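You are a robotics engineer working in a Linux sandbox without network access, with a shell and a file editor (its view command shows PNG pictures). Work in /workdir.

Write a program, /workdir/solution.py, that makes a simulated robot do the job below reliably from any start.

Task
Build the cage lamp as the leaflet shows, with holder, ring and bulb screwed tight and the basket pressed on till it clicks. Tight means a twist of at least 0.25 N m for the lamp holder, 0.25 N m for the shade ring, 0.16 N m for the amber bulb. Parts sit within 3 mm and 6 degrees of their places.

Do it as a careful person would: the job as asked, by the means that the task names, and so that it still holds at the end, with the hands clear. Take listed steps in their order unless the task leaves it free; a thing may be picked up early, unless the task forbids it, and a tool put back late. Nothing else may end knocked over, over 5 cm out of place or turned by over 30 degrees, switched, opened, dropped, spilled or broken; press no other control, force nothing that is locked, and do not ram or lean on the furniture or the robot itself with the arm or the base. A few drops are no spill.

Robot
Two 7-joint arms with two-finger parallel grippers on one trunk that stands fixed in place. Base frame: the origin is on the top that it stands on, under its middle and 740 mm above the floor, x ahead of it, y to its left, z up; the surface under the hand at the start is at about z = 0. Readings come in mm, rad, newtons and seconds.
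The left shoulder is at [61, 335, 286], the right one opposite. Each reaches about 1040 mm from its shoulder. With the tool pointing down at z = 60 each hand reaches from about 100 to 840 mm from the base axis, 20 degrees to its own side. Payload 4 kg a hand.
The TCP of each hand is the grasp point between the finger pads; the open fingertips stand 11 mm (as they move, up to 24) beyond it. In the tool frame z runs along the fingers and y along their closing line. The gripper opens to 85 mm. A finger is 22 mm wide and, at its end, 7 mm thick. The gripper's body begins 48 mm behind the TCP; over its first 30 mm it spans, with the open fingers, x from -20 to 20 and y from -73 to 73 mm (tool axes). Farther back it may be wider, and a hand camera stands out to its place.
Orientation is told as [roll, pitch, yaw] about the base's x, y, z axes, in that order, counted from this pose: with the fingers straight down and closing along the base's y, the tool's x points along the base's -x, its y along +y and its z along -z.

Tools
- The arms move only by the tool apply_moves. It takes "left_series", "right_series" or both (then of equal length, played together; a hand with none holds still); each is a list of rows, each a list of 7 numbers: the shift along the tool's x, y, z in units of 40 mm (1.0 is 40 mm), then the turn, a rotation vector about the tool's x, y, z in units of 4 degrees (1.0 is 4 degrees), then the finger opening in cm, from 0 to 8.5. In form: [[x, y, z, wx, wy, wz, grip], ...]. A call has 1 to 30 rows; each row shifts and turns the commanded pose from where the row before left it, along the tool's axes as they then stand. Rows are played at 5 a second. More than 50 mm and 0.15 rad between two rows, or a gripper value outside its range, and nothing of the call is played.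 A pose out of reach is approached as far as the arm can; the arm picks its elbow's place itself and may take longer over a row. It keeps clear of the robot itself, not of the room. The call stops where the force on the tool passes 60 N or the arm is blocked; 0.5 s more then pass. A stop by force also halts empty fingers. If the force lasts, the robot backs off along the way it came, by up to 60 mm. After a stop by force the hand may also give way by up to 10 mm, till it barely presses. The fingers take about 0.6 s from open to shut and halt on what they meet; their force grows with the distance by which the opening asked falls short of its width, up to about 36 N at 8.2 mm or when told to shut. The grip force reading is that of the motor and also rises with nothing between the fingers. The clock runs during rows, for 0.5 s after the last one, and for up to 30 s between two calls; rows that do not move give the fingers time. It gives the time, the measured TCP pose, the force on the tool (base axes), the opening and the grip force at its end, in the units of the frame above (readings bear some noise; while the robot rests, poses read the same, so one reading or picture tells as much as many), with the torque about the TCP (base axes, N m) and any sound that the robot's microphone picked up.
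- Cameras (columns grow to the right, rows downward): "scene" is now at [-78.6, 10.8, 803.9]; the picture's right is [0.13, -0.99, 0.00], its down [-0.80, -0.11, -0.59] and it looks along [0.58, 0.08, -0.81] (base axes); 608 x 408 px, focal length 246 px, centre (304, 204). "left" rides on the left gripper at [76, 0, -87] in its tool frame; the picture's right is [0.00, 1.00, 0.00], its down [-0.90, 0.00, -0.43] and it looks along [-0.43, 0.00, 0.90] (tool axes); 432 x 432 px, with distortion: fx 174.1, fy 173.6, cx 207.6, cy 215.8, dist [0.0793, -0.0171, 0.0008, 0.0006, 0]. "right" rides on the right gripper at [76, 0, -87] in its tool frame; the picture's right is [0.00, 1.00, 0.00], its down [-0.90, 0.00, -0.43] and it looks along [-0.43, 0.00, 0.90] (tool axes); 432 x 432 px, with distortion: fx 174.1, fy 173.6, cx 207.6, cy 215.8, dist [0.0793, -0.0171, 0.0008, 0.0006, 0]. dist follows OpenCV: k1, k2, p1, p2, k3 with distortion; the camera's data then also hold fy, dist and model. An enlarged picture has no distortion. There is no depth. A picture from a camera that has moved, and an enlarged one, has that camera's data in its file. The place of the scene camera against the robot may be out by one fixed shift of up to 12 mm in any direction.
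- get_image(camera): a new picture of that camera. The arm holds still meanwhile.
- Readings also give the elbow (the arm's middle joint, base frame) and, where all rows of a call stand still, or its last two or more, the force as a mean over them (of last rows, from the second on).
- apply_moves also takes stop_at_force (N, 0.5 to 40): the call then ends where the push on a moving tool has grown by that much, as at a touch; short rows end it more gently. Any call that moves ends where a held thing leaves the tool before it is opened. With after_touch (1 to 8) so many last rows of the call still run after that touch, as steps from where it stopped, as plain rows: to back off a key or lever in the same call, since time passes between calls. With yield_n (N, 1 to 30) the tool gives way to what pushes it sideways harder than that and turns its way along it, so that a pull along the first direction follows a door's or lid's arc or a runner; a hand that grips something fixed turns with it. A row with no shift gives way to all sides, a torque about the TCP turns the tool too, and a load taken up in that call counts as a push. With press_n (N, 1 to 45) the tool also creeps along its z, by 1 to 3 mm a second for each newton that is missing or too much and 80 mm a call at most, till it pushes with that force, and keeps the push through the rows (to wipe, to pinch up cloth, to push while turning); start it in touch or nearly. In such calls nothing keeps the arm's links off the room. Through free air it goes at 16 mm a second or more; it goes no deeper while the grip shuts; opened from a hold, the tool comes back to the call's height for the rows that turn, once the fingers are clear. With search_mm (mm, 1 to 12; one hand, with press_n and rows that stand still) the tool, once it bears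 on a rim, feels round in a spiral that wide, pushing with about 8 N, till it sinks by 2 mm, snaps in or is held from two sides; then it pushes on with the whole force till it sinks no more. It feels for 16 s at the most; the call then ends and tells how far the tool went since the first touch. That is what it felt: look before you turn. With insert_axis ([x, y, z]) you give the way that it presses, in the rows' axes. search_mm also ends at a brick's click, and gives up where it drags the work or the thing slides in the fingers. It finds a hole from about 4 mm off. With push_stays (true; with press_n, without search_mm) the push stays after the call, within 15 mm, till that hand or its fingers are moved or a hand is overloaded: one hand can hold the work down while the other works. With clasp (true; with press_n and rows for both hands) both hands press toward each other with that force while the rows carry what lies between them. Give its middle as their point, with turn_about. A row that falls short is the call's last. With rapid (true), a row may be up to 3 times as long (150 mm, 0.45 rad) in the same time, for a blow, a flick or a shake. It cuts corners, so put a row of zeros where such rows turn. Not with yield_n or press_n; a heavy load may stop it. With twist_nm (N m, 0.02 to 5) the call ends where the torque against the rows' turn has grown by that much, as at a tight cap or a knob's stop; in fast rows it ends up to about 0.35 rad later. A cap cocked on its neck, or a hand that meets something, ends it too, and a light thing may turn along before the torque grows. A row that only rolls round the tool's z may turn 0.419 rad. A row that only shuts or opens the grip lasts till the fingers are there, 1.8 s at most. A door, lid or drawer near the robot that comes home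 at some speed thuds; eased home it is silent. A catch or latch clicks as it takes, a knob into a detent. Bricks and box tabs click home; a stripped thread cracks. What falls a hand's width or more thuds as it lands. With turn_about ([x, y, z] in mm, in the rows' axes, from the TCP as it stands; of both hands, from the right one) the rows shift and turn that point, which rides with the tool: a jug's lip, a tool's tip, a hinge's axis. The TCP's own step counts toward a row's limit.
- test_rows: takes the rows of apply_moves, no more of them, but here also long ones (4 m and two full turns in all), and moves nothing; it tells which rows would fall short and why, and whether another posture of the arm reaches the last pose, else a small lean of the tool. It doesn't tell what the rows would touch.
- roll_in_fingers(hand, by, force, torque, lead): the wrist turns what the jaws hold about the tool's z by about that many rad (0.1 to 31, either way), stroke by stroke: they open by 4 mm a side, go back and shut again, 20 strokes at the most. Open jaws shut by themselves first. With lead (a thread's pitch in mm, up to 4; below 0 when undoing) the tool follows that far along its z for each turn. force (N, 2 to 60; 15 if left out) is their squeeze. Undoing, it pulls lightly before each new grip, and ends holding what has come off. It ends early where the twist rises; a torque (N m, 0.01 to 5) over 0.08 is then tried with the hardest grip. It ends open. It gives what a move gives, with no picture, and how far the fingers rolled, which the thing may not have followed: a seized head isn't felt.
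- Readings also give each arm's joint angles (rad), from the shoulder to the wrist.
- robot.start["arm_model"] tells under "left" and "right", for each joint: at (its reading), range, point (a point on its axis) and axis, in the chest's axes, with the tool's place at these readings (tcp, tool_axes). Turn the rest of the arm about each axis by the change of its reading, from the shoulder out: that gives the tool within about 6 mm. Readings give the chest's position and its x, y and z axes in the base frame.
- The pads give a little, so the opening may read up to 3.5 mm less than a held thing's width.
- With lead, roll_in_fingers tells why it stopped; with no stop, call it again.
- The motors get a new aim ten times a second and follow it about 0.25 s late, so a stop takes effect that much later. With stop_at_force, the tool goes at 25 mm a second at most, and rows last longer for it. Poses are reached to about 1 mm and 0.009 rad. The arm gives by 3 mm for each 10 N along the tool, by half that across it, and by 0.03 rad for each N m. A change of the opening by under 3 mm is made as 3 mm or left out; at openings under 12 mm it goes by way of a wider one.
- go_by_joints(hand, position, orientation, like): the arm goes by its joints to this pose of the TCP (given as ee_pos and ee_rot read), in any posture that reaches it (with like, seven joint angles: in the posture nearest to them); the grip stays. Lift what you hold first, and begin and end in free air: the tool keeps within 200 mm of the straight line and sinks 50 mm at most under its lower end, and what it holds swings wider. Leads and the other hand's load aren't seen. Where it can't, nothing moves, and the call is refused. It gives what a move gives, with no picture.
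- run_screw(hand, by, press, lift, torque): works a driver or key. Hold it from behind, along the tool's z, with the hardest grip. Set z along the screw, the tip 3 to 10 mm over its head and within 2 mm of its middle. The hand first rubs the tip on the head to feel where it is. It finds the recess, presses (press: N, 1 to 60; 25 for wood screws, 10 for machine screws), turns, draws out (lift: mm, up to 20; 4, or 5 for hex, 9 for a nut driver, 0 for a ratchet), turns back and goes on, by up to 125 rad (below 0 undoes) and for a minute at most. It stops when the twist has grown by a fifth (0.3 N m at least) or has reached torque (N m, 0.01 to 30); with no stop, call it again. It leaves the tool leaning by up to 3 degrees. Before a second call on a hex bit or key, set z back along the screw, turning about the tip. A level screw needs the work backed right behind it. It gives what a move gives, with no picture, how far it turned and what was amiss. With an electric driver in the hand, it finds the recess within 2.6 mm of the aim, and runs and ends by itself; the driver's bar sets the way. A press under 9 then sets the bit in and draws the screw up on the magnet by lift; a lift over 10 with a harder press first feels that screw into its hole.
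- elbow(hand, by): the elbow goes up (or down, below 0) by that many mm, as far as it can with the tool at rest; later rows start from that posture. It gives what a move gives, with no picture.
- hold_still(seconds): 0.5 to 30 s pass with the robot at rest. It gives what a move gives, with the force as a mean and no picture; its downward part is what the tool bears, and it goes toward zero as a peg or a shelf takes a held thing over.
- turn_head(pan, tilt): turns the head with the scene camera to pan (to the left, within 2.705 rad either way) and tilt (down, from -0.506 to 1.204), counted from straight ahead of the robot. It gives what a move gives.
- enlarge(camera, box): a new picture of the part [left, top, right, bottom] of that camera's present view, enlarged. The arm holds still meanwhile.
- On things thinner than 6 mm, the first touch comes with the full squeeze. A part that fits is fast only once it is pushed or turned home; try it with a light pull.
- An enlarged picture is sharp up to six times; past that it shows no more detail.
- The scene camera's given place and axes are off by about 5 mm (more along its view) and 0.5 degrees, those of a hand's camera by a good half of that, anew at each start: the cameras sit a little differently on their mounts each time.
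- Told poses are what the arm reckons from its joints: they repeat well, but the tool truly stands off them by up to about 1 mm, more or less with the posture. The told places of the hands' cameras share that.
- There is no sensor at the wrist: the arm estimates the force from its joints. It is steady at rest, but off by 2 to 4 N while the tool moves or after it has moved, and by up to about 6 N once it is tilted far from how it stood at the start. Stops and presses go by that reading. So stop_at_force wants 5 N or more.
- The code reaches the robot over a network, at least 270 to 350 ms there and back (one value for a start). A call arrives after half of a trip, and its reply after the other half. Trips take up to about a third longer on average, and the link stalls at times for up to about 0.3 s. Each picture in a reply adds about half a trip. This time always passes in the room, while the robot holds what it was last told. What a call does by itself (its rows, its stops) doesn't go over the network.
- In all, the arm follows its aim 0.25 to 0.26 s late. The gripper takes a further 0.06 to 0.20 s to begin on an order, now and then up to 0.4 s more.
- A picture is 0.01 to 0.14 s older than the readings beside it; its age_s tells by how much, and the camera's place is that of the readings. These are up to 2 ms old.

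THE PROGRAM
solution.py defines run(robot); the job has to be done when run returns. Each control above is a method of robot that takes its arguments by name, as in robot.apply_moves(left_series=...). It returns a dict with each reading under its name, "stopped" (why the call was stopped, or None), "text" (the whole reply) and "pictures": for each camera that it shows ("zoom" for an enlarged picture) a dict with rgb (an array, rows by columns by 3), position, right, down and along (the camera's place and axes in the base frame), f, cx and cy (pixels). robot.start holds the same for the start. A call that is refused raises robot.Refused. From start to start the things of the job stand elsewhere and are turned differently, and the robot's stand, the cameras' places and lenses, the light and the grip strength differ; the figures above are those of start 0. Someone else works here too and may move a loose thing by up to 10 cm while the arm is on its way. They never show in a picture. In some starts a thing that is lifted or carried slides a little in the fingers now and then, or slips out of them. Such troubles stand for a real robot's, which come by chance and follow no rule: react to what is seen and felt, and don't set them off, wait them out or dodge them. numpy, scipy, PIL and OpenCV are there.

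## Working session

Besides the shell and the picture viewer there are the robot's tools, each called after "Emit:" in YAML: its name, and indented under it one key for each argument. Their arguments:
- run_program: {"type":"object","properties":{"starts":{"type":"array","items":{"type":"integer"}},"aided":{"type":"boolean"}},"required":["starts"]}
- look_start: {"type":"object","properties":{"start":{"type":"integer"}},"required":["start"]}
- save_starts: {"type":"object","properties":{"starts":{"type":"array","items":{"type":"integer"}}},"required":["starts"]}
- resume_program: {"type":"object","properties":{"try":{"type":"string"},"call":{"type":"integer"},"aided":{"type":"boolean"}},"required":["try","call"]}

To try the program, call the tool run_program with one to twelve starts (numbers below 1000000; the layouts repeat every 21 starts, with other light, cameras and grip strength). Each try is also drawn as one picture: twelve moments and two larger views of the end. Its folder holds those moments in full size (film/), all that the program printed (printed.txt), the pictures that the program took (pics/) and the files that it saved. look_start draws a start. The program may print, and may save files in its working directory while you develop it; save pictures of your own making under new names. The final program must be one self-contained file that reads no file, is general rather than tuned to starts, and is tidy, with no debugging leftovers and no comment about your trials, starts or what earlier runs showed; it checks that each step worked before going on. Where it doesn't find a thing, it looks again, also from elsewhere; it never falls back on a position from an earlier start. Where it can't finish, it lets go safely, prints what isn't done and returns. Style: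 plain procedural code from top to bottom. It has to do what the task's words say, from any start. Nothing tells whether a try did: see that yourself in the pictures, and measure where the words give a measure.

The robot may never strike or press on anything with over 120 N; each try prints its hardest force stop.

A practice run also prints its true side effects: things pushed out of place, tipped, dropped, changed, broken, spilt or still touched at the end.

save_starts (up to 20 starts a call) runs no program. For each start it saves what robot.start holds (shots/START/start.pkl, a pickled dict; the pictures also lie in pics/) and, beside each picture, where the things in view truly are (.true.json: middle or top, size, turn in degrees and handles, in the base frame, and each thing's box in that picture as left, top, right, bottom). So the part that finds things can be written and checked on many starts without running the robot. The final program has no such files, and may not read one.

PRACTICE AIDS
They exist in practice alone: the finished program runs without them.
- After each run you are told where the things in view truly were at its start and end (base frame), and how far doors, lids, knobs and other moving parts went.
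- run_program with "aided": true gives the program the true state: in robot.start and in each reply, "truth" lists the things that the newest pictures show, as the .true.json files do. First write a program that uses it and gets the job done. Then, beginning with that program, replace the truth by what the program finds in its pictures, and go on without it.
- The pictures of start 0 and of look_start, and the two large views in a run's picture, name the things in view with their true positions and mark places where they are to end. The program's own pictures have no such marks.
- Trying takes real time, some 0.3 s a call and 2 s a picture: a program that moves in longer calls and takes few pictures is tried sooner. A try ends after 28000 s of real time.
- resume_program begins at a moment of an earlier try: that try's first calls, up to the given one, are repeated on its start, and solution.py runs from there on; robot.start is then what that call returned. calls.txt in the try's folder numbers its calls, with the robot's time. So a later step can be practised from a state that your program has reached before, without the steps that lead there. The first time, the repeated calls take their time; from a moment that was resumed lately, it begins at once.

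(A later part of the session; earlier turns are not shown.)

```bash
cd /workdir; ls; wc -l dev/p*.py dev/tail.py; cat mk.sh mkrs.sh; cat /tmp/ed.py
```

```text
__pycache__
dev
mk.sh
mkrs.sh
pics
runs
shots
solution.py
src
start0
tab.py
  245 dev/p1.py
  442 dev/p2.py
  401 dev/p3.py
  571 dev/p4.py
  101 dev/tail.py
 1760 total
#!/bin/bash
# mk.sh [extra dev files]
cd /workdir; (cat dev/p1.py; echo; echo; cat dev/p2.py; echo; echo; cat dev/p3.py; echo; echo; cat dev/p4.py; for f in "$@"; do cat dev/$f.py; done) > solution.py; python3 -m py_compile solution.py && wc -l solution.py
#!/bin/bash
# mkrs.sh run_folder call part [python after restore]
cd /workdir; cat > dev/rs.py <<EOF


def begin(robot):
    restore(robot, '/workdir/runs/$1/W%04d.pkl' % $2)
    $4
def clear_view(): pass
def survey_table(): pass
def calibrate(hand): pass
if '$3' != 'stem':
    def secure_bulb(): pass
_mount2 = mount
def mount(name):
    if list(STEPS).index(name) >= list(STEPS).index('$3'): _mount2(name)
EOF
./mk.sh tail rs
def sub(f,a,b):
    s=open(f).read(); assert s.count(a)==1,(f,a,s.count(a)); open(f,'w').write(s.replace(a,b))
def between(f,a,b,new):
    s=open(f).read(); i=s.index(a); j=s.index(b,i); open(f,'w').write(s[:i]+new+s[j:])
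p1,p2,p3,p4=['/workdir/dev/p%d.py'%i for i in (1,2,3,4)]
```

```bash
cd /workdir; cat dev/p1.py dev/p2.py
```

```text
"""Build the cage lamp: stem, cup, holder, crown, ring, bulb and basket, in that order.

Lengths are in mm and angles in rad. A pose is a pair (origin, axes) in the base frame; a part's origin is the
middle of its underside, its z is its axis and its x points along a spoke (on the lamp: toward a screw).
"""
import cv2
import numpy as np
from scipy.optimize import least_squares
from scipy.spatial.transform import Rotation as Rot

HANDS = ("left", "right")
UP = np.array([0.0, 0.0, 1.0])
DOWN_TOOL = np.diag([-1.0, 1.0, -1.0])
CAMERA_AT = np.array([76.0, 0.0, -87.0])
BOARD_TOP = 9.0
MIDDLE = np.array([480.0, 0.0, 0.0])  # of the part of the top that the arms reach
NEAREST = 100.0  # nothing of the job lies nearer to the robot's own front than this x
BACK = 90.0  # how far behind a grip the hand stands to look, and draws back to
CRUISE = 125.0  # the height above which longer ways pass over any loose part, wherever it may have been put
BLACK, WHITE, BRASS, AMBER, WOOD = range(5)

# The turned things, each as closed outlines of (radius, height) with their material.
PROFILES = {
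    "lamp": [(BLACK, [(0, 20), (55, 20), (55, 39.5), (52.5, 42), (0, 42)]),
             (WHITE, [(0, 42), (4.9, 42), (4.9, 87), (4.1, 90), (0, 90)])],
    "stem": [(BRASS, [(6.6, 0), (10, 0), (10, 36), (6.6, 36), (5.5, 33.6), (5.5, 2.4)])],
    "cup": [(BLACK, [(5.5, 0), (26, 0), (26, 23), (23.4, 23), (22.5, 3), (5.5, 3)])],
    "holder": [(WHITE, [(5, 0), (17.5, 0), (19.5, 2), (19.5, 27.2), (27.6, 27.2), (27.6, 29.3), (19.2, 29.3), (20.2, 32),
                        (20.2, 54.2), (18.5, 58.3), (15, 58.3), (13.8, 56), (13.8, 34.6), (0, 34.6), (0, 10), (5, 10)]),
               (BRASS, [(13.7, 37), (14.6, 37), (14.6, 55.5), (13.7, 55.5)])],
    "crown": [(BLACK, [(20.8, 0), (36.1, 0), (36.1, 2.1), (20.8, 2.1)]),
              (BLACK, [(86.3, 27.5), (88.8, 27.5), (88.8, 42.9), (86.3, 42.9)])],
    "ring": [(BRASS, [(21.7, 0), (27, 0), (27, 13), (21.7, 13), (20.4, 10.1), (20.4, 2.9)])],
    "bulb": [(BRASS, [(0, 0), (5, 0), (12.6, 7.6), (12.6, 26.6), (0, 26.6)]),
             (AMBER, [(0, 26.6), (12.6, 26.6), (14.1, 35.8), (22.6, 55.9), (22.6, 82), (19.1, 90.9), (11.2, 96.9),
                      (0, 99)])],
    "basket": [(BLACK, [(89.5, 0), (93.2, 0), (93.2, 11.8), (85, 11.8), (85, 8), (89.5, 8)]),
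               (BLACK, [(68, 82), (68, 84), (67, 85), (65, 85), (64, 84), (64, 82), (65, 81), (67, 81)]),
               (BRASS, [(0, 81), (12, 81), (12, 102), (10, 104), (0, 104)])],
    "peg": [(BRASS, [(0, 0), (3.5, 0), (3.5, 12), (0, 12)])],
    "nest": [(WOOD, [(14.5, 0), (22.5, 0), (22.5, 18), (14.5, 18)])],
}
# The path of each of the six wire spokes.
SPOKES = {"crown": [(36, 2), (62, 5), (87, 29)], "basket": [(90, 11), (95, 45), (66, 83), (12, 85)]}
# The flat-sided things, as half their width and their corners (y, z) seen from the side.
BLOCKS = {
    "lamp": (80, [(-80, 0), (80, 0), (80, 20), (-80, 20)]),
    "board": (120, [(-160, 0), (160, 0), (160, 9), (-160, 9)]),
    "leaflet": (220, [(-110, 0), (110, 0), (70, 275), (45, 275)]),
}
# The tilts in degrees at which a loose part rests on a level top, and those at which it may lean on something.
FLAT_RESTS = {"lamp": (0,), "stem": (0, 90), "cup": (0, 90, 180), "holder": (0, 71, 107, 180), "crown": (0, 180),
              "ring": (0,), "bulb": (90,), "basket": (0,)}
LEANING_RESTS = {"stem": (50,), "cup": (18,), "ring": (14,), "bulb": (75, 105, 0)}

# How a part is held: its width there, the spot (y, z) between the pads, and how far the fingertips may go past it.
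GRIPS = {"stem": (20, (0, 24), (11, 6, 1)), "cup": (52, (0, 14), (11, 7, 3)), "holder": (40, (0, 47), (11, 6, 1)),
         "crown": (3, (87.5, 38), (10, 6)), "ring": (54, (0, 9), (7, 4.5, 2)), "bulb": (45, (0, 69), (11, 6, 1)),
         "basket": (24, (0, 99), (8, 5))}
# Other grips, by which a part that is hemmed in can be brought to a free place.
SPARE_GRIPS = {"cup": [(6, (23.1, 18), (8, 5))], "holder": [(39, (0, 13), (9, 5))], "ring": [(10, (22.1, 9), (6, 3))],
               "bulb": [(45, (0, 86), (8,)), (25, (0, 16), (9, 5, 2))]}
# The parts in the leaflet's order, with the height of the underside where each may first meet the lamp on its way
# down, where it comes to rest, and where it is in the end.
STEPS = {"stem": (90, 42, 42), "cup": (90, 78, 78), "holder": (101, 86, 82), "crown": (140, 111.5, 111.5),
         "ring": (140, 122, 114.3), "bulb": (140, 129.5, 118.6), "basket": (156, 149.5, 148)}
# The threads: turns to the seat, the height of the fingertips, a twist (N m) above that of the free thread, and by how
# much in sum the readings have to pass that twist before the part counts as tight.
THREADS = {"holder": (4, 122, 0.22, 1.8), "ring": (3, 122, 0.25, 0.55), "bulb": (3, 178, 0.3, 0.5)}

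W = {}


class Trouble(Exception):
    """A step did not work."""


# ---------------------------------------------------------------- geometry

def unit(v):
    v = np.asarray(v, float)
    return v / np.maximum(np.linalg.norm(v, axis=-1, keepdims=True), 1e-9)


def turn(vector):
    return Rot.from_rotvec(vector).as_matrix()


def about_z(angle):
    return turn(UP * angle)


def angle_between(A, B):
    return Rot.from_matrix(A.T @ B).magnitude()


def is_near(a, b, shift, angle):
    return np.linalg.norm(a[0] - b[0]) < shift and angle_between(a[1], b[1]) < angle


def compose(a, b):
    return a[0] + a[1] @ b[0], a[1] @ b[1]


def inverse(pose):
    return -pose[0] @ pose[1], pose[1].T


def place(pose, points):
    return pose[0] + np.asarray(points, float) @ pose[1].T


def local(pose, points):
    return (points - pose[0]) @ pose[1]


def tilt(pose):
    return np.arccos(np.clip(pose[1][2, 2], -1, 1))


def heading(pose):
    return np.arctan2(pose[1][1, 0], pose[1][0, 0])


def grid(centre, reach, pitch):
    """Points of a level square grid within reach of the centre."""
    steps = np.arange(-int(reach / pitch), int(reach / pitch) + 1) * pitch
    x, y = [a.ravel() for a in np.meshgrid(steps, steps)]
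    return (centre + np.c_[x, y, 0 * x])[np.hypot(x, y) <= reach + 1e-6]


def along(corners, pitch):
    """Evenly spaced points on the line through the corners."""
    corners = np.asarray(corners, float)
    return np.vstack([np.linspace(a, b, int(np.ceil(np.linalg.norm(b - a) / pitch)) + 1)
                      for a, b in zip(corners, corners[1:])])


def make_shape(outlines, wires):
    """Tables over (radius, height), in quarter mm: material, distance to the thing, and that with its spokes."""
    loops = [np.array(loop, float) for _, loop in outlines]
    corners = np.vstack(loops)
    radius, height = corners.max(0)
    paint = np.zeros((int(height + 80) * 4, int(radius + 50) * 4), np.uint8)
    for (material, _), loop in zip(outlines, loops):
        loop = np.where(loop[:, :1] == 0, loop - [2, 0], loop)
        cv2.fillPoly(paint, [np.round((loop + [0, 40]) * 4).astype(np.int32)], material + 1)
    bulk = paint.copy()
    for wire in wires:
        cv2.polylines(bulk, [np.round((np.array(wire) + [0, 40]) * 4).astype(np.int32)], False, 1, 16)
    outside, inside, around = [cv2.distanceTransform(mask.astype(np.uint8), cv2.DIST_L2, 5) / 4
                               for mask in (paint == 0, paint > 0, bulk == 0)]
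    middle = (height + corners[:, 1].min()) / 2
    return dict(outlines=outlines, wires=wires, loops=loops, corners=corners, paint=paint, middle=UP * middle,
                skin=outside - np.maximum(inside - 0.25, 0), bulk=around - inside,
                size=np.linalg.norm(corners - [0, middle], axis=1).max())


def moved(outlines, rise):
    return [(material, np.add(loop, [0, rise])) for material, loop in outlines]


def lookup(table, points):
    """A shape's table at points in the shape's frame; past the table's rim the rest of the way is added."""
    r, z = np.hypot(points[..., 0], points[..., 1]) * 4, (points[..., 2] + 40) * 4
    col, row = np.minimum(r, table.shape[1] - 1), np.clip(z, 0, table.shape[0] - 1)
    return table[(row + 0.5).astype(int), (col + 0.5).astype(int)] + np.hypot(r - col, z - row) / 4


def kind(name):
    return name.split()[-1]


def middle(name, pose):
    return place(pose, W["shapes"][kind(name)]["middle"]) if kind(name) in W["shapes"] else pose[0]


def lowest(name, pose):
    """The height of a turned thing's lowest point."""
    corners = W["shapes"][name]["corners"]
    return pose[0][2] + (corners[:, 1] * np.cos(tilt(pose)) - corners[:, 0] * np.sin(tilt(pose))).min()


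def distance(name, pose, points):
    """How far the points are from a thing."""
    inner = local(pose, points)
    far = np.full(points.shape[:-1], np.inf)
    if kind(name) in W["shapes"]:
        far = lookup(W["shapes"][kind(name)]["bulk"], inner)
    if kind(name) in BLOCKS:
        half, side = BLOCKS[kind(name)]
        normals = unit((np.roll(side, -1, 0) - side)[:, ::-1] * [1, -1])
        across = (inner[..., 1:] @ normals.T - (normals * side).sum(1)).max(-1)
        far = np.minimum(far, np.maximum(across, np.abs(inner[..., 0]) - half))
    return far


def past_edge(board, points):
    """How far points lie outside a board, seen from above; below zero on it."""
    return (np.abs(local(board, points)[..., :2]) - [120, 160]).max(-1)


def finger_reach(width):
    """How far the fingertips stand beyond the TCP at an opening."""
    return np.sqrt(56.7 ** 2 - (width / 2 - 5.5) ** 2) - 32


def hand_blocks(width):
    """The hand as blocks of eight corners in the tool frame: eight for the fingers, then palm, camera and wrist."""
    tip, y = finger_reach(width), width / 2
    finger = [(tip, -11, 11, y, y + 7), (tip - 12, -11, 11, y, y + 12), (tip - 38, -11, 11, y, y + 14),
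              (tip - 55, -20, 20, y - 4, y + 31), (-94, -20, 20, 0, 66)]
    pairs = [(a, b, side) for side in (1, -1) for a, b in zip(finger, finger[1:])]
    for front, back, *span in ((-50, -98, -30, 30, -36, 36), (-80, -126, -52, 107, -21, 21),
                               (-126, -182, -42, 85, -45, 45), (-182, -310, -42, 42, -42, 42)):
        pairs.append(((front, *span), (back, *span), 1))
    return np.array([[(x, side * y, z) for z, x0, x1, y0, y1 in (a, b) for x in (x0, x1) for y in (y0, y1)]
                     for a, b, side in pairs])


# ---------------------------------------------------------------- readings

def call(control, **args):
    try:
        reply = getattr(W["robot"], control)(**args)
    except W["robot"].Refused as refusal:
        raise Trouble(f"the robot refused a call ({refusal})") from refusal
    if "left_ee_pos" in reply:
        W["now"] = reply
    return reply


def tool(hand):
    return (np.array(W["now"][hand + "_ee_pos"], float),
            Rot.from_euler("xyz", W["now"][hand + "_ee_rot"]).as_matrix() @ DOWN_TOOL)


def joints(hand):
    return np.array(W["now"][hand + "_joint angles"], float)


def opening(hand):
    return W["now"][hand + "_gripper_width"]


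# ---------------------------------------------------------------- pictures

def make_view(camera, raw):
    """A picture with its camera's pose, set right by what is known of the camera's mount."""
    told = (np.array(raw["position"], float),
            Rot.from_matrix(np.array([raw["right"], raw["down"], raw["along"]], float).T).as_matrix())
    return dict(camera=camera, rgb=raw["rgb"], f=raw["f"], centre=np.array([raw["cx"], raw["cy"]]) - 0.5, told=told,
                eye=compose(told, W["mount"][camera]), clear=np.ones(raw["rgb"].shape[:2], np.uint8))


def project(view, points):
    v = local(view["eye"], np.asarray(points, float))
    return v[..., :2] / np.maximum(v[..., 2:], 1.0) * view["f"] + view["centre"]


def sample(image, pixels):
    pixels = np.clip(pixels, -9, 9999).astype(np.float32)
    flat = pixels.reshape(len(pixels), -1, 2)
    values = cv2.remap(image, flat[..., 0], flat[..., 1], cv2.INTER_LINEAR)
    return values.reshape(pixels.shape[:-1] + image.shape[2:])


def colours(rgb, floor=4):
    """Lightness, warmth and greenness of each pixel; the floor quiets the grain of dark ones."""
    r, g, b = np.moveaxis(np.log(cv2.GaussianBlur(rgb.astype(np.float32), (0, 0), 0.7) + floor), 2, 0)
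    return np.dstack([(r + g + b) / 3, r - b, g - (r + b) / 2])


def table_colour(view):
    """The camera's own rendering of the wooden top, against which all colours are judged."""
    pixels = project(view, grid(np.array([380.0, 0, 0]), 400, 8))
    return np.median(sample(colours(view["rgb"]), pixels)[sample(view["clear"], pixels) > 0], 0)


def ramp(value, none, full):
    return np.clip((value - none) / (full - none), 0, 1)


def prepare(view, close=False):
    """Add how much each pixel looks like each material, and the smoothed colours in which edges are sought.

    A close picture has the hand's shadow in it but few mixed pixels, so hue counts for more there, and white is what
    is paler than the ground at the picture's border.
    """
    light, warm, green = np.moveaxis(colours(view["rgb"]) - W["table"][view["camera"]], 2, 0)
    black = ramp(light, -0.2, -0.55) * ramp(warm, 0.3, 0.1) * ramp(warm, -0.65, -0.45)
    white = ramp(warm, -0.07, -0.13) * ramp(light, -0.6, -0.3)
    brass = ramp(warm, 0.24, 0.36) * ramp(green, -0.06, 0.0)
    amber = ramp(green + 0.04 * light - 0.04 * warm, 0.022, 0.04) * ramp(warm, -0.1, -0.04)
    wood = ramp(warm + 2 * green, 0.06, 0.14) * ramp(light, -0.5, -0.3)
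    if close:
        black = np.maximum(ramp(light, -0.1, -0.5) * ramp(warm, 0, -0.1), ramp(light, -0.6, -1.1) * ramp(warm, 0.4, 0.25))
        ground = (view["clear"] > 0) & (light > -0.7)
        ground[60:-60, 60:-60] = False
        pale = np.clip(np.percentile(warm[ground], 25), -0.12, -0.02) if ground.any() else -0.02
        white = ramp(warm, pale, pale - 0.06) * ramp(light, -1.3, -0.8)
        amber = np.maximum(amber, 0.6 * brass)
    view["looks"] = np.array([black, white, brass, amber, wood], np.float32)
    view["smooth"] = cv2.GaussianBlur(colours(view["rgb"], 12) * np.float32([1, 1.5, 3]), (0, 0), 0.6)
    return view


def hand_view(hand, point=None, half=0.0):
    """A picture by a hand's camera: all of its view, or the part within half mm of a point."""
    box = [0, 0, 432, 432]
    if point is not None:
        lens = W["lens"][hand]
        v = local(compose(tool(hand), lens["pose"]), point)
        slope = v[:2] / max(v[2], 1.0)
        square = slope @ slope
        radial = 1 + lens["dist"][0] * min(square, 3) + lens["dist"][1] * min(square, 3) ** 2
        side = int(np.clip(half * lens["f"] / max(v[2], 1.0) * np.sqrt(1 + square), 36, 216))
        x, y = np.clip(slope * radial * lens["f"] + lens["centre"], side, 432 - side).astype(int)
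        box = [int(x - side), int(y - side), int(x + side), int(y + side)]
    view = make_view(hand, call("enlarge", camera=hand, box=box)["pictures"]["zoom"])
    for block in hand_blocks(opening(hand))[:9]:
        hide(view, place(tool(hand), block))
    if hand not in W["table"]:
        W["table"][hand] = table_colour(view)
    return prepare(view, point is not None)
< truncated lines 326-436 >
...e) > (1.0 if name == "cup" else 2.5) and name != "stem" else 0.02


def scores(view, name, poses, spots, most=150):
    """The match of each of the poses, shifted to each of the spots."""
    mean = spots.mean(0)
    return np.array([match(view, template(name, local((origin + mean, axes), view["eye"][0])), axes, origin + spots,
                           most) for origin, axes in poses])


def rim_points(name, pose, loops=None):
    """Points on the circles of a turned thing."""
    corners = W["shapes"][kind(name)]["corners"] if loops is None else loops
    a = np.radians(np.arange(0, 360, 20))
    return place(pose, np.vstack([np.c_[r * np.cos(a), r * np.sin(a), z + 0 * a] for r, z in corners]))


def without_others(view, names):
    """The picture with the other known things marked, so that none of them is taken for these."""
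    view = dict(view, clear=view["clear"].copy())
    for other, pose in W["poses"].items():
        if other == "leaflet" and other not in names:
            half, side = BLOCKS[other]
            hide(view, place(pose, [(x * 1.06, y * 1.1, z) for x in (-half, half) for y, z in side]))
        if other not in names and kind(other) in W["shapes"] and kind(other) != "peg":
            for loop in W["shapes"][kind(other)]["loops"]:
                if loop[:, 0].max() < 60:
                    hide(view, rim_points(other, pose, loop))
    return view


def search(view, name, centre, reach, count=3, heights=()):
    """The best places for a thing within reach of a point; for each, its poses there as (match, pose), best first.

    It is sought on the top and the boards, or, with heights for its middle, lying anyhow on other things.
    """
    pitch, apart = (5, 28) if kind(name) in W["shapes"] else (12, 36)
    spots = grid(centre * [1, 1, 0], reach, pitch)
    spots = spots[spots[:, 0] > NEAREST]
    if len(heights):
        view, poses = without_others(view, (name, "lamp")), tumbles(name)
        spots = np.vstack([spots + UP * height for height in heights])
        spots = spots[gaps(spots, [name]) < W["shapes"][name]["size"]]
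    else:
        view, poses = without_others(view, (name,)), rests(name)
        for other in ("lamp", "leaflet"):
            if other in W["poses"] and other != name:
                spots = spots[distance(other, W["poses"][other], spots + 10 * UP) > -8]
    if not len(spots):
        return []
    inside, materials, _ = template(name, local((poses[0][0] + spots.mean(0), poses[0][1]), view["eye"][0]))
    hint = match(view, (inside, materials, inside[:1] + UP * 5000), poses[0][1], poses[0][0] + spots, 40)
    spots = spots[np.argsort(-hint)[:6000 if len(poses) < 30 else 3000]]
    rough = scores(view, name, poses, spots, 40).max(0)
    places = []
    for _ in range(count):
        spot = spots[rough.argmax()]
        rough[np.linalg.norm(spots - spot, axis=1) < apart] = -2
        near = grid(spot, pitch * 2, pitch / 3)
        fine = scores(view, name, poses, near)
        found = [(row.max() - oddness(name, (origin, axes)), (origin + near[row.argmax()], axes))
                 for row, (origin, axes) in zip(fine, poses)]
        places.append(sorted(found, key=lambda f: -f[0]))
    return sorted(places, key=lambda found: -found[0][0])


def nudge(view, name, pose, reach):
    """The best match within reach of a pose, and the pose there."""
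    turns = (0,) if kind(name) in W["shapes"] else np.radians(np.arange(-4, 4.5))
    poses = [(pose[0], about_z(a) @ pose[1]) for a in turns]
    shifts = grid(np.zeros(3), reach, reach / 8)
    table = scores(view, name, poses, shifts, 300) - 0.03 * (np.linalg.norm(shifts, axis=1) / reach) ** 2
    i, j = np.unravel_index(table.argmax(), table.shape)
    return table[i, j], (poses[i][0] + shifts[j], poses[i][1])


# ---------------------------------------------------------------- measuring things by their edges

def outline(shape, eye, pitch):
    """The visible edges of a turned shape from an eye in its frame: points, directions across the edge, and the
    materials that are seen before and behind it in that direction (-1 for the background)."""
    radial, bearing = np.hypot(*eye[:2]) + 1e-6, np.arctan2(eye[1], eye[0])
    rows = []
    for loop in shape["loops"]:
        runs = np.roll(loop, -1, 0) - loop
        normals = unit(runs[:, ::-1] * [1, -1])
        for i, (r, z) in enumerate(loop):
            if r > 0:
                a = np.linspace(0, 2 * np.pi, max(12, int(2 * np.pi * r / pitch)), endpoint=False)
                before, after = [n[0] * (radial * np.cos(a - bearing) - r) + n[1] * (eye[2] - z) > 0
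                                 for n in (normals[i - 1], normals[i])]
                a = a[(before != after) | (before & (normals[i - 1] @ normals[i] < 0.6))]
                rows.append(np.c_[a, np.tile([r, z, 0, 1, 0], (len(a), 1))])
            count = int(np.linalg.norm(runs[i]) / pitch + 0.5)
            if normals[i, 0] > 0.05 and count:
                cosine = (r - normals[i, 1] * (eye[2] - z) / normals[i, 0]) / radial
                spots = loop[i] + (np.arange(count)[:, None] + 0.5) / count * runs[i]
                for side in (1, -1) if abs(cosine) < 1 else ():
                    rows.append(np.c_[np.full(count, bearing + side * np.arccos(cosine)), spots,
                                      np.tile([runs[i, 0], 0, runs[i, 1]], (count, 1))])
    rows = np.vstack(rows)
    spin = turn(np.outer(rows[:, 0], UP))
    points = np.einsum("nij,nj->ni", spin, np.c_[rows[:, 1], 0 * rows[:, 1], rows[:, 2]])
    tangents = np.einsum("nij,nj->ni", spin, unit(rows[:, 3:]))
    steps = np.r_[np.arange(0.6, 12, 0.6), np.arange(12, 2 * shape["size"] + 12, 1.2)]
    free = lookup(shape["skin"], points[:, None] + unit(eye - points)[:, None] * steps[:, None]).min(1) > -0.2
    points, tangents = points[free], tangents[free]
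    across = unit(np.cross(points - eye, tangents))
    sides = []
    for beside in (points - 0.7 * across, points + 0.7 * across):
        rays = beside[:, None] + unit(beside - eye)[:, None] * np.r_[-steps[20::-1], 0, steps][:, None]
        inside = lookup(shape["skin"], rays) <= 0
        hits = rays[np.arange(len(rays)), inside.argmax(1)]
        sides.append(np.where(inside.any(1), lookup(shape["paint"], hits).round().astype(int) - 1, -1))
    return points, across, np.array(sides).T


def find_edges(view, pixels, normals, sides, span):
    """For each pixel within span along each normal: where an edge lies there, and how well it suits the materials."""
    steps = np.arange(-span - 4, span + 5)
    lines = pixels[:, None] + normals[:, None] * steps[:, None]
    profile = np.mean([sample(view["smooth"], lines + k * (normals[:, ::-1] * [1, -1])[:, None])
                       for k in (-1.5, 0, 1.5)], 0)
    slopes = (profile[:, 2:] - profile[:, :-2]) / 2
    left, mid, right = [np.linalg.norm(slopes[:, k:k + 2 * span + 1], axis=2) for k in (2, 3, 4)]
    sharp = np.minimum(mid, np.linalg.norm(slopes[:, 3:-3] - (slopes[:, :-6] + slopes[:, 6:]) / 2, axis=2))
    sure = (mid >= left) * (mid > right) * (sample(view["clear"], lines)[:, 4:-4] > 0)
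    sure = sure * sharp ** 2 / (sharp ** 2 + np.where(sides[:, :1] == sides[:, 1:], 0.03, 0.05) ** 2)
    looks, rows = np.array([sample(look, lines) for look in view["looks"]]), np.arange(len(pixels))
    for own, other, part in ((sides[:, 0], sides[:, 1], np.s_[1:-7]), (sides[:, 1], sides[:, 0], np.s_[7:-1])):
        sure *= np.where(own[:, None] < 0, 1 - 0.5 * looks[other, rows], 0.3 + 0.7 * looks[own, rows])[:, part]
    return steps[4:-4] + np.clip(0.5 * (left - right) / np.minimum(left - 2 * mid + right, -1e-6), -0.5, 0.5), sure


def fit(view, name, pose, spread, frame=np.eye(3), reach=5.0):
    """Bring a thing's outline onto the picture's edges; returns the share of it that lies on edges, and the pose.

    spread says how far it may shift along and turn about the frame's axes; edges are sought within reach mm.
    """
    shape, spread = W["shapes"][name], np.maximum(spread, 1e-5)
    scale = view["f"] / np.linalg.norm(middle(name, pose) - view["eye"][0])
    inner = cv2.erode(view["clear"], np.ones((9, 9), np.uint8), borderValue=0)
    total, share, fine = np.zeros(6), 0.0, max(1.2, 0.35 * scale)
    for span, count in ((int(reach * scale) + 4, 80), (int(scale) + 5, 20), (4, 1)):
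        points, across, sides = outline(shape, local(pose, view["eye"][0]), max(shape["size"] / 22, 4 / scale))
        seen = sample(inner, project(view, place(pose, points))) > 0 if len(points) else np.zeros(0, bool)
        if seen.sum() < 20:
            return 0.0, pose
        points, across, sides = place(pose, points[seen]), across[seen] @ pose[1].T, sides[seen]
        pixels, pivot, rows = project(view, points), middle(name, pose), np.arange(len(points))
        normals = unit((across @ view["eye"][1])[:, :2])
        where, sure = find_edges(view, pixels, normals, sides, span)
        worth = np.where(sides[:, 0] == sides[:, 1], 0.4, 1.0)
        moves = [axis + 0 * points for axis in frame.T] + [np.cross(axis, points - pivot) for axis in frame.T]
        slopes = np.array([((project(view, points + 0.001 * m) - pixels) * normals).sum(1) * 1000 for m in moves]).T
        steps = np.random.default_rng(0).normal(size=(count, 6)) * np.minimum(spread, 0.2 * span / (slopes.std(0) + 1e-6))
        steps[0], ticks = 0, np.arange(-span, span + 1)
        for width in np.geomspace(max(span / 6, fine), fine, 3):
            nearest = (sure[:, None] * np.exp(-0.5 * ((ticks[:, None] - ticks) / width) ** 2)).argmax(2)
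            for _ in range(3):
                shifts = steps @ slopes.T
                picks = nearest[rows, np.clip(shifts.round().astype(int) + span, 0, 2 * span)]
                offsets = where[rows, picks]
                near = np.exp(-0.5 * ((offsets - shifts) / width) ** 2)
                weighed = slopes.T * (worth * sure[rows, picks] * near / 3)[:, None]
                steps = np.linalg.solve(weighed @ slopes + np.diag(spread ** -2.0),
                                        weighed @ offsets[..., None] - (total / spread ** 2)[:, None])[..., 0]
        shares = (np.sqrt(sure[rows, picks]) * near) @ worth / worth.sum()
        best = np.argmax(shares - 0.006 * (((total + steps) / spread) ** 2).sum(1))
        share, step, total = shares[best], steps[best], total + steps[best]
        spin = turn(frame @ step[3:])
        pose = pivot + frame @ step[:3] + spin @ (pose[0] - pivot), spin @ pose[1]
    return share, pose


def lightness_around(view, pose, points):
    """The lightness at points of a thing as they are turned about its axis by each whole degree, and where it is seen."""
    pixels = project(view, place(pose, points @ turn(np.outer(np.radians(np.arange(360)), UP)).transpose(0, 2, 1)))
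    return np.exp(sample(view["smooth"], pixels)[..., 0]), sample(view["clear"], pixels) > 0


def with_spokes(view, name, pose):
    """The pose turned about its axis so that x points along a spoke."""
    light, seen = lightness_around(view, pose, np.insert(along(SPOKES[name], 3), 1, 0, axis=1))
    light = ((light - np.median(light[seen] if seen.any() else light)) * seen).mean(1).reshape(6, -1).mean(0)
    light = sum(np.roll(light, k) * (3 - abs(k)) for k in range(-2, 3))
    return pose[0], pose[1] @ about_z(np.radians(light.argmin()))


def with_screws(view, pose):
    """The lamp's pose turned so that x points to one of the two bright screws on its base; None if neither is seen."""
    spots, view = grid(np.zeros(3), 8, 1.0), dict(view, clear=view["clear"].copy())
    radii = np.linalg.norm(spots, axis=1)
    for loop in W["shapes"]["lamp"]["loops"]:
        if loop[:, 0].max() < 50:
            hide(view, rim_points("lamp", pose, loop))
    light, seen = lightness_around(view, pose, spots + [38.5, 0, 42.5])
    head, around = np.log(light[:, radii < 3.5]).mean(1), np.log(np.percentile(light[:, radii > 6], 85, axis=1))
    contrast = (np.maximum(head - around, 0) * seen[:, radii < 5].all(1)).reshape(2, -1).sum(0)
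    near = contrast.argmax() + np.arange(-8, 9)
    if contrast.max() < 0.25:
        return None
    angle = np.average(near, weights=np.maximum(contrast[near % 180] - contrast.max() / 2, 0))
    return pose[0], pose[1] @ about_z(np.radians((angle + 90) % 180 - 90))


def levelled(pose):
    """The same pose of a turned thing, with its y level."""
    axis = pose[1][:, 2]
    return pose[0], about_z(np.arctan2(axis[1], axis[0])) @ turn([0, tilt(pose), 0])


def judge(view, name, guess, aloft):
    """The pose near a guess that suits a close picture best, after its quality by edges and colours."""
    share, pose = fit(view, name, guess, [5, 5, 10 if aloft else 5, 0.2, 0.2, 0], reach=7)
    return share + 0.5 * scores(view, name, [pose], np.zeros((1, 3)))[0, 0] - oddness(name, pose), pose


def measure(view, name, guess, aloft):
    """The quality and pose of a loose part that a close picture shows near a guessed pose, on the top or aloft."""
    centre, results, tried = middle(name, guess), [judge(view, name, guess, aloft)], []
    places = search(view, name, centre, 12, 1, centre[2] + np.array([-15, 0, 15]) if aloft else ())
    for _, pose in places[0] if places else []:
        if len(tried) < 7 and all(pose[1][:, 2] @ axis < 0.96 for axis in tried):
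            tried.append(pose[1][:, 2])
            results.append(judge(view, name, pose, aloft))
    if name == "holder":  # its two ends look much alike
        results.append(judge(view, name, flipped(name, max(results, key=lambda result: result[0])[1]), aloft))
    quality, pose = max(results, key=lambda result: result[0] + 0.05 * (result is results[0]))
    if name in ("stem", "ring") and tilt(pose) > np.pi / 2:
        pose = flipped(name, pose)
    best = 0.9 * fit(view, name, pose, np.zeros(6), reach=0)[0]
    for start in [resting(view, name, pose, lean, level) for lean in np.radians(FLAT_RESTS[name])
                  for level in (0, BOARD_TOP) if abs(lean - tilt(pose)) < 0.35 and lowest(name, pose) < 20]:
        share, rests_so = fit(view, name, start, [3, 3, 0, 0, 0, 0.05], reach=3)
        if share > best:
            best, pose = share, rests_so
    pose = levelled(pose) if tilt(pose) > 1e-3 else (pose[0], np.eye(3))
    return quality, with_spokes(view, name, pose) if name in SPOKES else pose


def flipped(name, pose):
    """The pose of a part, taken from its other end."""
    return place(pose, 2 * W["shapes"][name]["middle"]), pose[1] * [1, -1, -1]


def resting(view, name, pose, lean, level):
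    """The pose in which a part that rests on a level with this lean looks most as it does in the given one."""
    axes = about_z(np.arctan2(pose[1][1, 2], pose[1][0, 2])) @ turn([0, lean, 0])
    eye, centre, rise = view["eye"][0], middle(name, pose), axes @ W["shapes"][name]["middle"]
    height = level + rise[2] - lowest(name, (np.zeros(3), axes))
    return eye + (centre - eye) * (height - eye[2]) / (centre[2] - eye[2]) - rise, axes
```

```bash
cd /workdir; sed -n 75,192p dev/p2.py
```

```text
    view = make_view(hand, call("enlarge", camera=hand, box=box)["pictures"]["zoom"])
    for block in hand_blocks(opening(hand))[:9]:
        hide(view, place(tool(hand), block))
    if hand not in W["table"]:
        W["table"][hand] = table_colour(view)
    return prepare(view, point is not None)


def hide(view, points):
    """Mark the part of a picture that a convex thing covers."""
    hull = cv2.convexHull(np.round(np.clip(project(view, points), -9000, 9000)).astype(np.int32))
    cv2.fillConvexPoly(view["clear"], hull, 0)


def scene_view():
    """The whole work place from the head, pieced together from enlarged pictures."""
    view = make_view("scene", call("get_image", camera="scene")["pictures"]["scene"])
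    W["table"].setdefault("scene", table_colour(view))
    size = np.array(view["rgb"].shape[1::-1])
    pixels = project(view, grid(MIDDLE + 30 * UP, 540, 20))
    low, high = np.clip(pixels.min(0), 0, size), np.clip(pixels.max(0), 0, size)
    tile = size * min(1.0, ((high - low) / size).max() / 2.8)
    scale = size[0] / tile[0]
    canvas = cv2.resize(view["rgb"], None, fx=scale, fy=scale, interpolation=cv2.INTER_LINEAR)
    f, centre = view["f"] * scale, (view["centre"] + 0.5) * scale - 0.5
    counts = np.ceil((high - low) / tile * 1.03).astype(int)
    for top in np.linspace(low[1], high[1] - tile[1], counts[1]):
        for left in np.linspace(low[0], high[0] - tile[0], counts[0]):
            box = [int(max(v, 0)) for v in (left, top, left + tile[0], top + tile[1])]
            piece = make_view("scene", call("enlarge", camera="scene", box=box)["pictures"]["zoom"])
            ratio = f / piece["f"]
            cv2.warpAffine(piece["rgb"], np.c_[np.eye(2) * ratio, centre - piece["centre"] * ratio],
                           canvas.shape[1::-1], canvas, borderMode=cv2.BORDER_TRANSPARENT)
    view.update(rgb=canvas, f=f, centre=centre, clear=np.ones(canvas.shape[:2], np.uint8))
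    return prepare(view)


# ---------------------------------------------------------------- finding things by their colours

def sheet(corner, across, up, material):
    """Template of a rectangle: points inside its border, and points just outside."""
    points = []
    for inset in (5, 25, -5, -14):
        u, v = inset / np.linalg.norm(across), inset / np.linalg.norm(up)
        frame = np.array([(u, v), (1 - u, v), (1 - u, 1 - v), (u, 1 - v), (u, v)])
        points.append(along(corner + frame @ np.array([across, up], float), 16))
    inside = np.vstack(points[:2])
    return inside, np.full(len(inside), material), np.vstack(points[2:])


def template(name, eye):
    """Points on a thing with their materials, and points just beside it, as seen from an eye in its frame."""
    if kind(name) == "board":
        return sheet((-120, -160, BOARD_TOP), (240, 0, 0), (0, 320, 0), WOOD)
    if name == "leaflet":
        sheets = sheet((-210, -97, 2), (420, 0, 0), (0, 152, 263), WHITE), sheet((-210, -97, 2), (420, 0, 0),
                                                                                 (0, 194, 0), WHITE)
        return [np.concatenate(both) for both in zip(*sheets)]
    shape = W["shapes"][kind(name)]
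    size, sight = shape["size"], unit(shape["middle"] - eye)
    screen = Rot.align_vectors([sight], [UP])[0].as_matrix()
    spots = shape["middle"] + grid(np.zeros(3), size * 1.15 + 6, min(size / 8, 3.7)) @ screen.T
    rays = spots[:, None] + unit(spots - eye)[:, None] * np.arange(-size - 6, size + 6, 1.3)[:, None]
    skin = lookup(shape["skin"], rays)
    gap = skin.min(1)
    on, beside = gap < -0.4, (gap > 2.5) & (gap < 7.5)
    inside = rays[on, (skin[on] < -0.4).argmax(1)]
    return inside, lookup(shape["paint"], inside).round().astype(int) - 1, rays[beside, skin[beside].argmin(1)]


def match(view, pattern, axes, origins, most=150):
    """For each origin, how well a template agrees with the picture, from -1 to 1."""
    inside, materials, outside = pattern
    chance = np.random.default_rng(0)
    some = chance.permutation(len(inside))[:most]
    inside, materials, outside = inside[some], materials[some], chance.permutation(outside)[:most]
    shifts = local(view["eye"], origins).astype(np.float32)
    v = shifts[:, None] + (np.vstack([inside, outside]) @ axes.T @ view["eye"][1]).astype(np.float32)
    pixels = v[..., :2] / np.maximum(v[..., 2:], 1) * np.float32(view["f"]) + (view["centre"] + 0.5).astype(np.float32)
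    x, y = pixels[..., 0].astype(np.int32), pixels[..., 1].astype(np.int32)
    height, width = view["clear"].shape
    seen = (x >= 0) & (x < width) & (y >= 0) & (y < height)
    index = np.where(seen, y * width + x, 0)
    seen &= view["clear"].ravel()[index] > 0
    looks, count = view["looks"].reshape(5, -1), len(inside)
    good = (looks[materials, index[:, :count]] * seen[:, :count]).sum(1)
    bad = (np.max([looks[m][index[:, count:]] for m in set(materials)], 0) * seen[:, count:]).sum(1)
    return (good / np.maximum(seen[:, :count].sum(1), 0.6 * count)
            - bad / np.maximum(seen[:, count:].sum(1), 0.3 * len(outside)))


def rests(name):
    """The poses in which a thing may lie with its middle over the origin; the leaflet and boards face the robot."""
    if kind(name) in ("board", "leaflet"):
        return [(np.zeros(3), about_z(a)) for a in np.radians(np.arange(6, 180, 6))]
    poses = []
    for lean in FLAT_RESTS[name] + LEANING_RESTS.get(name, ()):
        for bearing in range(0, 360, 15 if lean > 30 else 60) if lean % 180 else (0,):
            axes = about_z(np.radians(bearing)) @ turn([0, np.radians(lean), 0])
            origin = -axes @ W["shapes"][name]["middle"]
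            origin[2] = 0 if name == "lamp" else BOARD_TOP / 2 - lowest(name, (np.zeros(3), axes))
            poses.append((origin, axes))
    return poses


def tumbles(name):
    """The poses in which a part may have come to lie on other things, with its middle at the origin."""
    frames = [about_z(np.radians(bearing)) @ turn([0, np.radians(lean), 0]) for lean in range(0, 181, 20)
              for bearing in range(0, 360, 30 if lean % 180 else 360)]
    return [(-axes @ W["shapes"][name]["middle"], axes) for axes in frames]


def oddness(name, pose):
    """How much better than a usual pose this one has to match before it is believed."""
    if name == "bulb" or tilt(pose) < 0.1:
        return 0.0
    return 0.12 if tilt(pose) > (1.0 if name == "cup" else 2.5) and name != "stem" else 0.02
```

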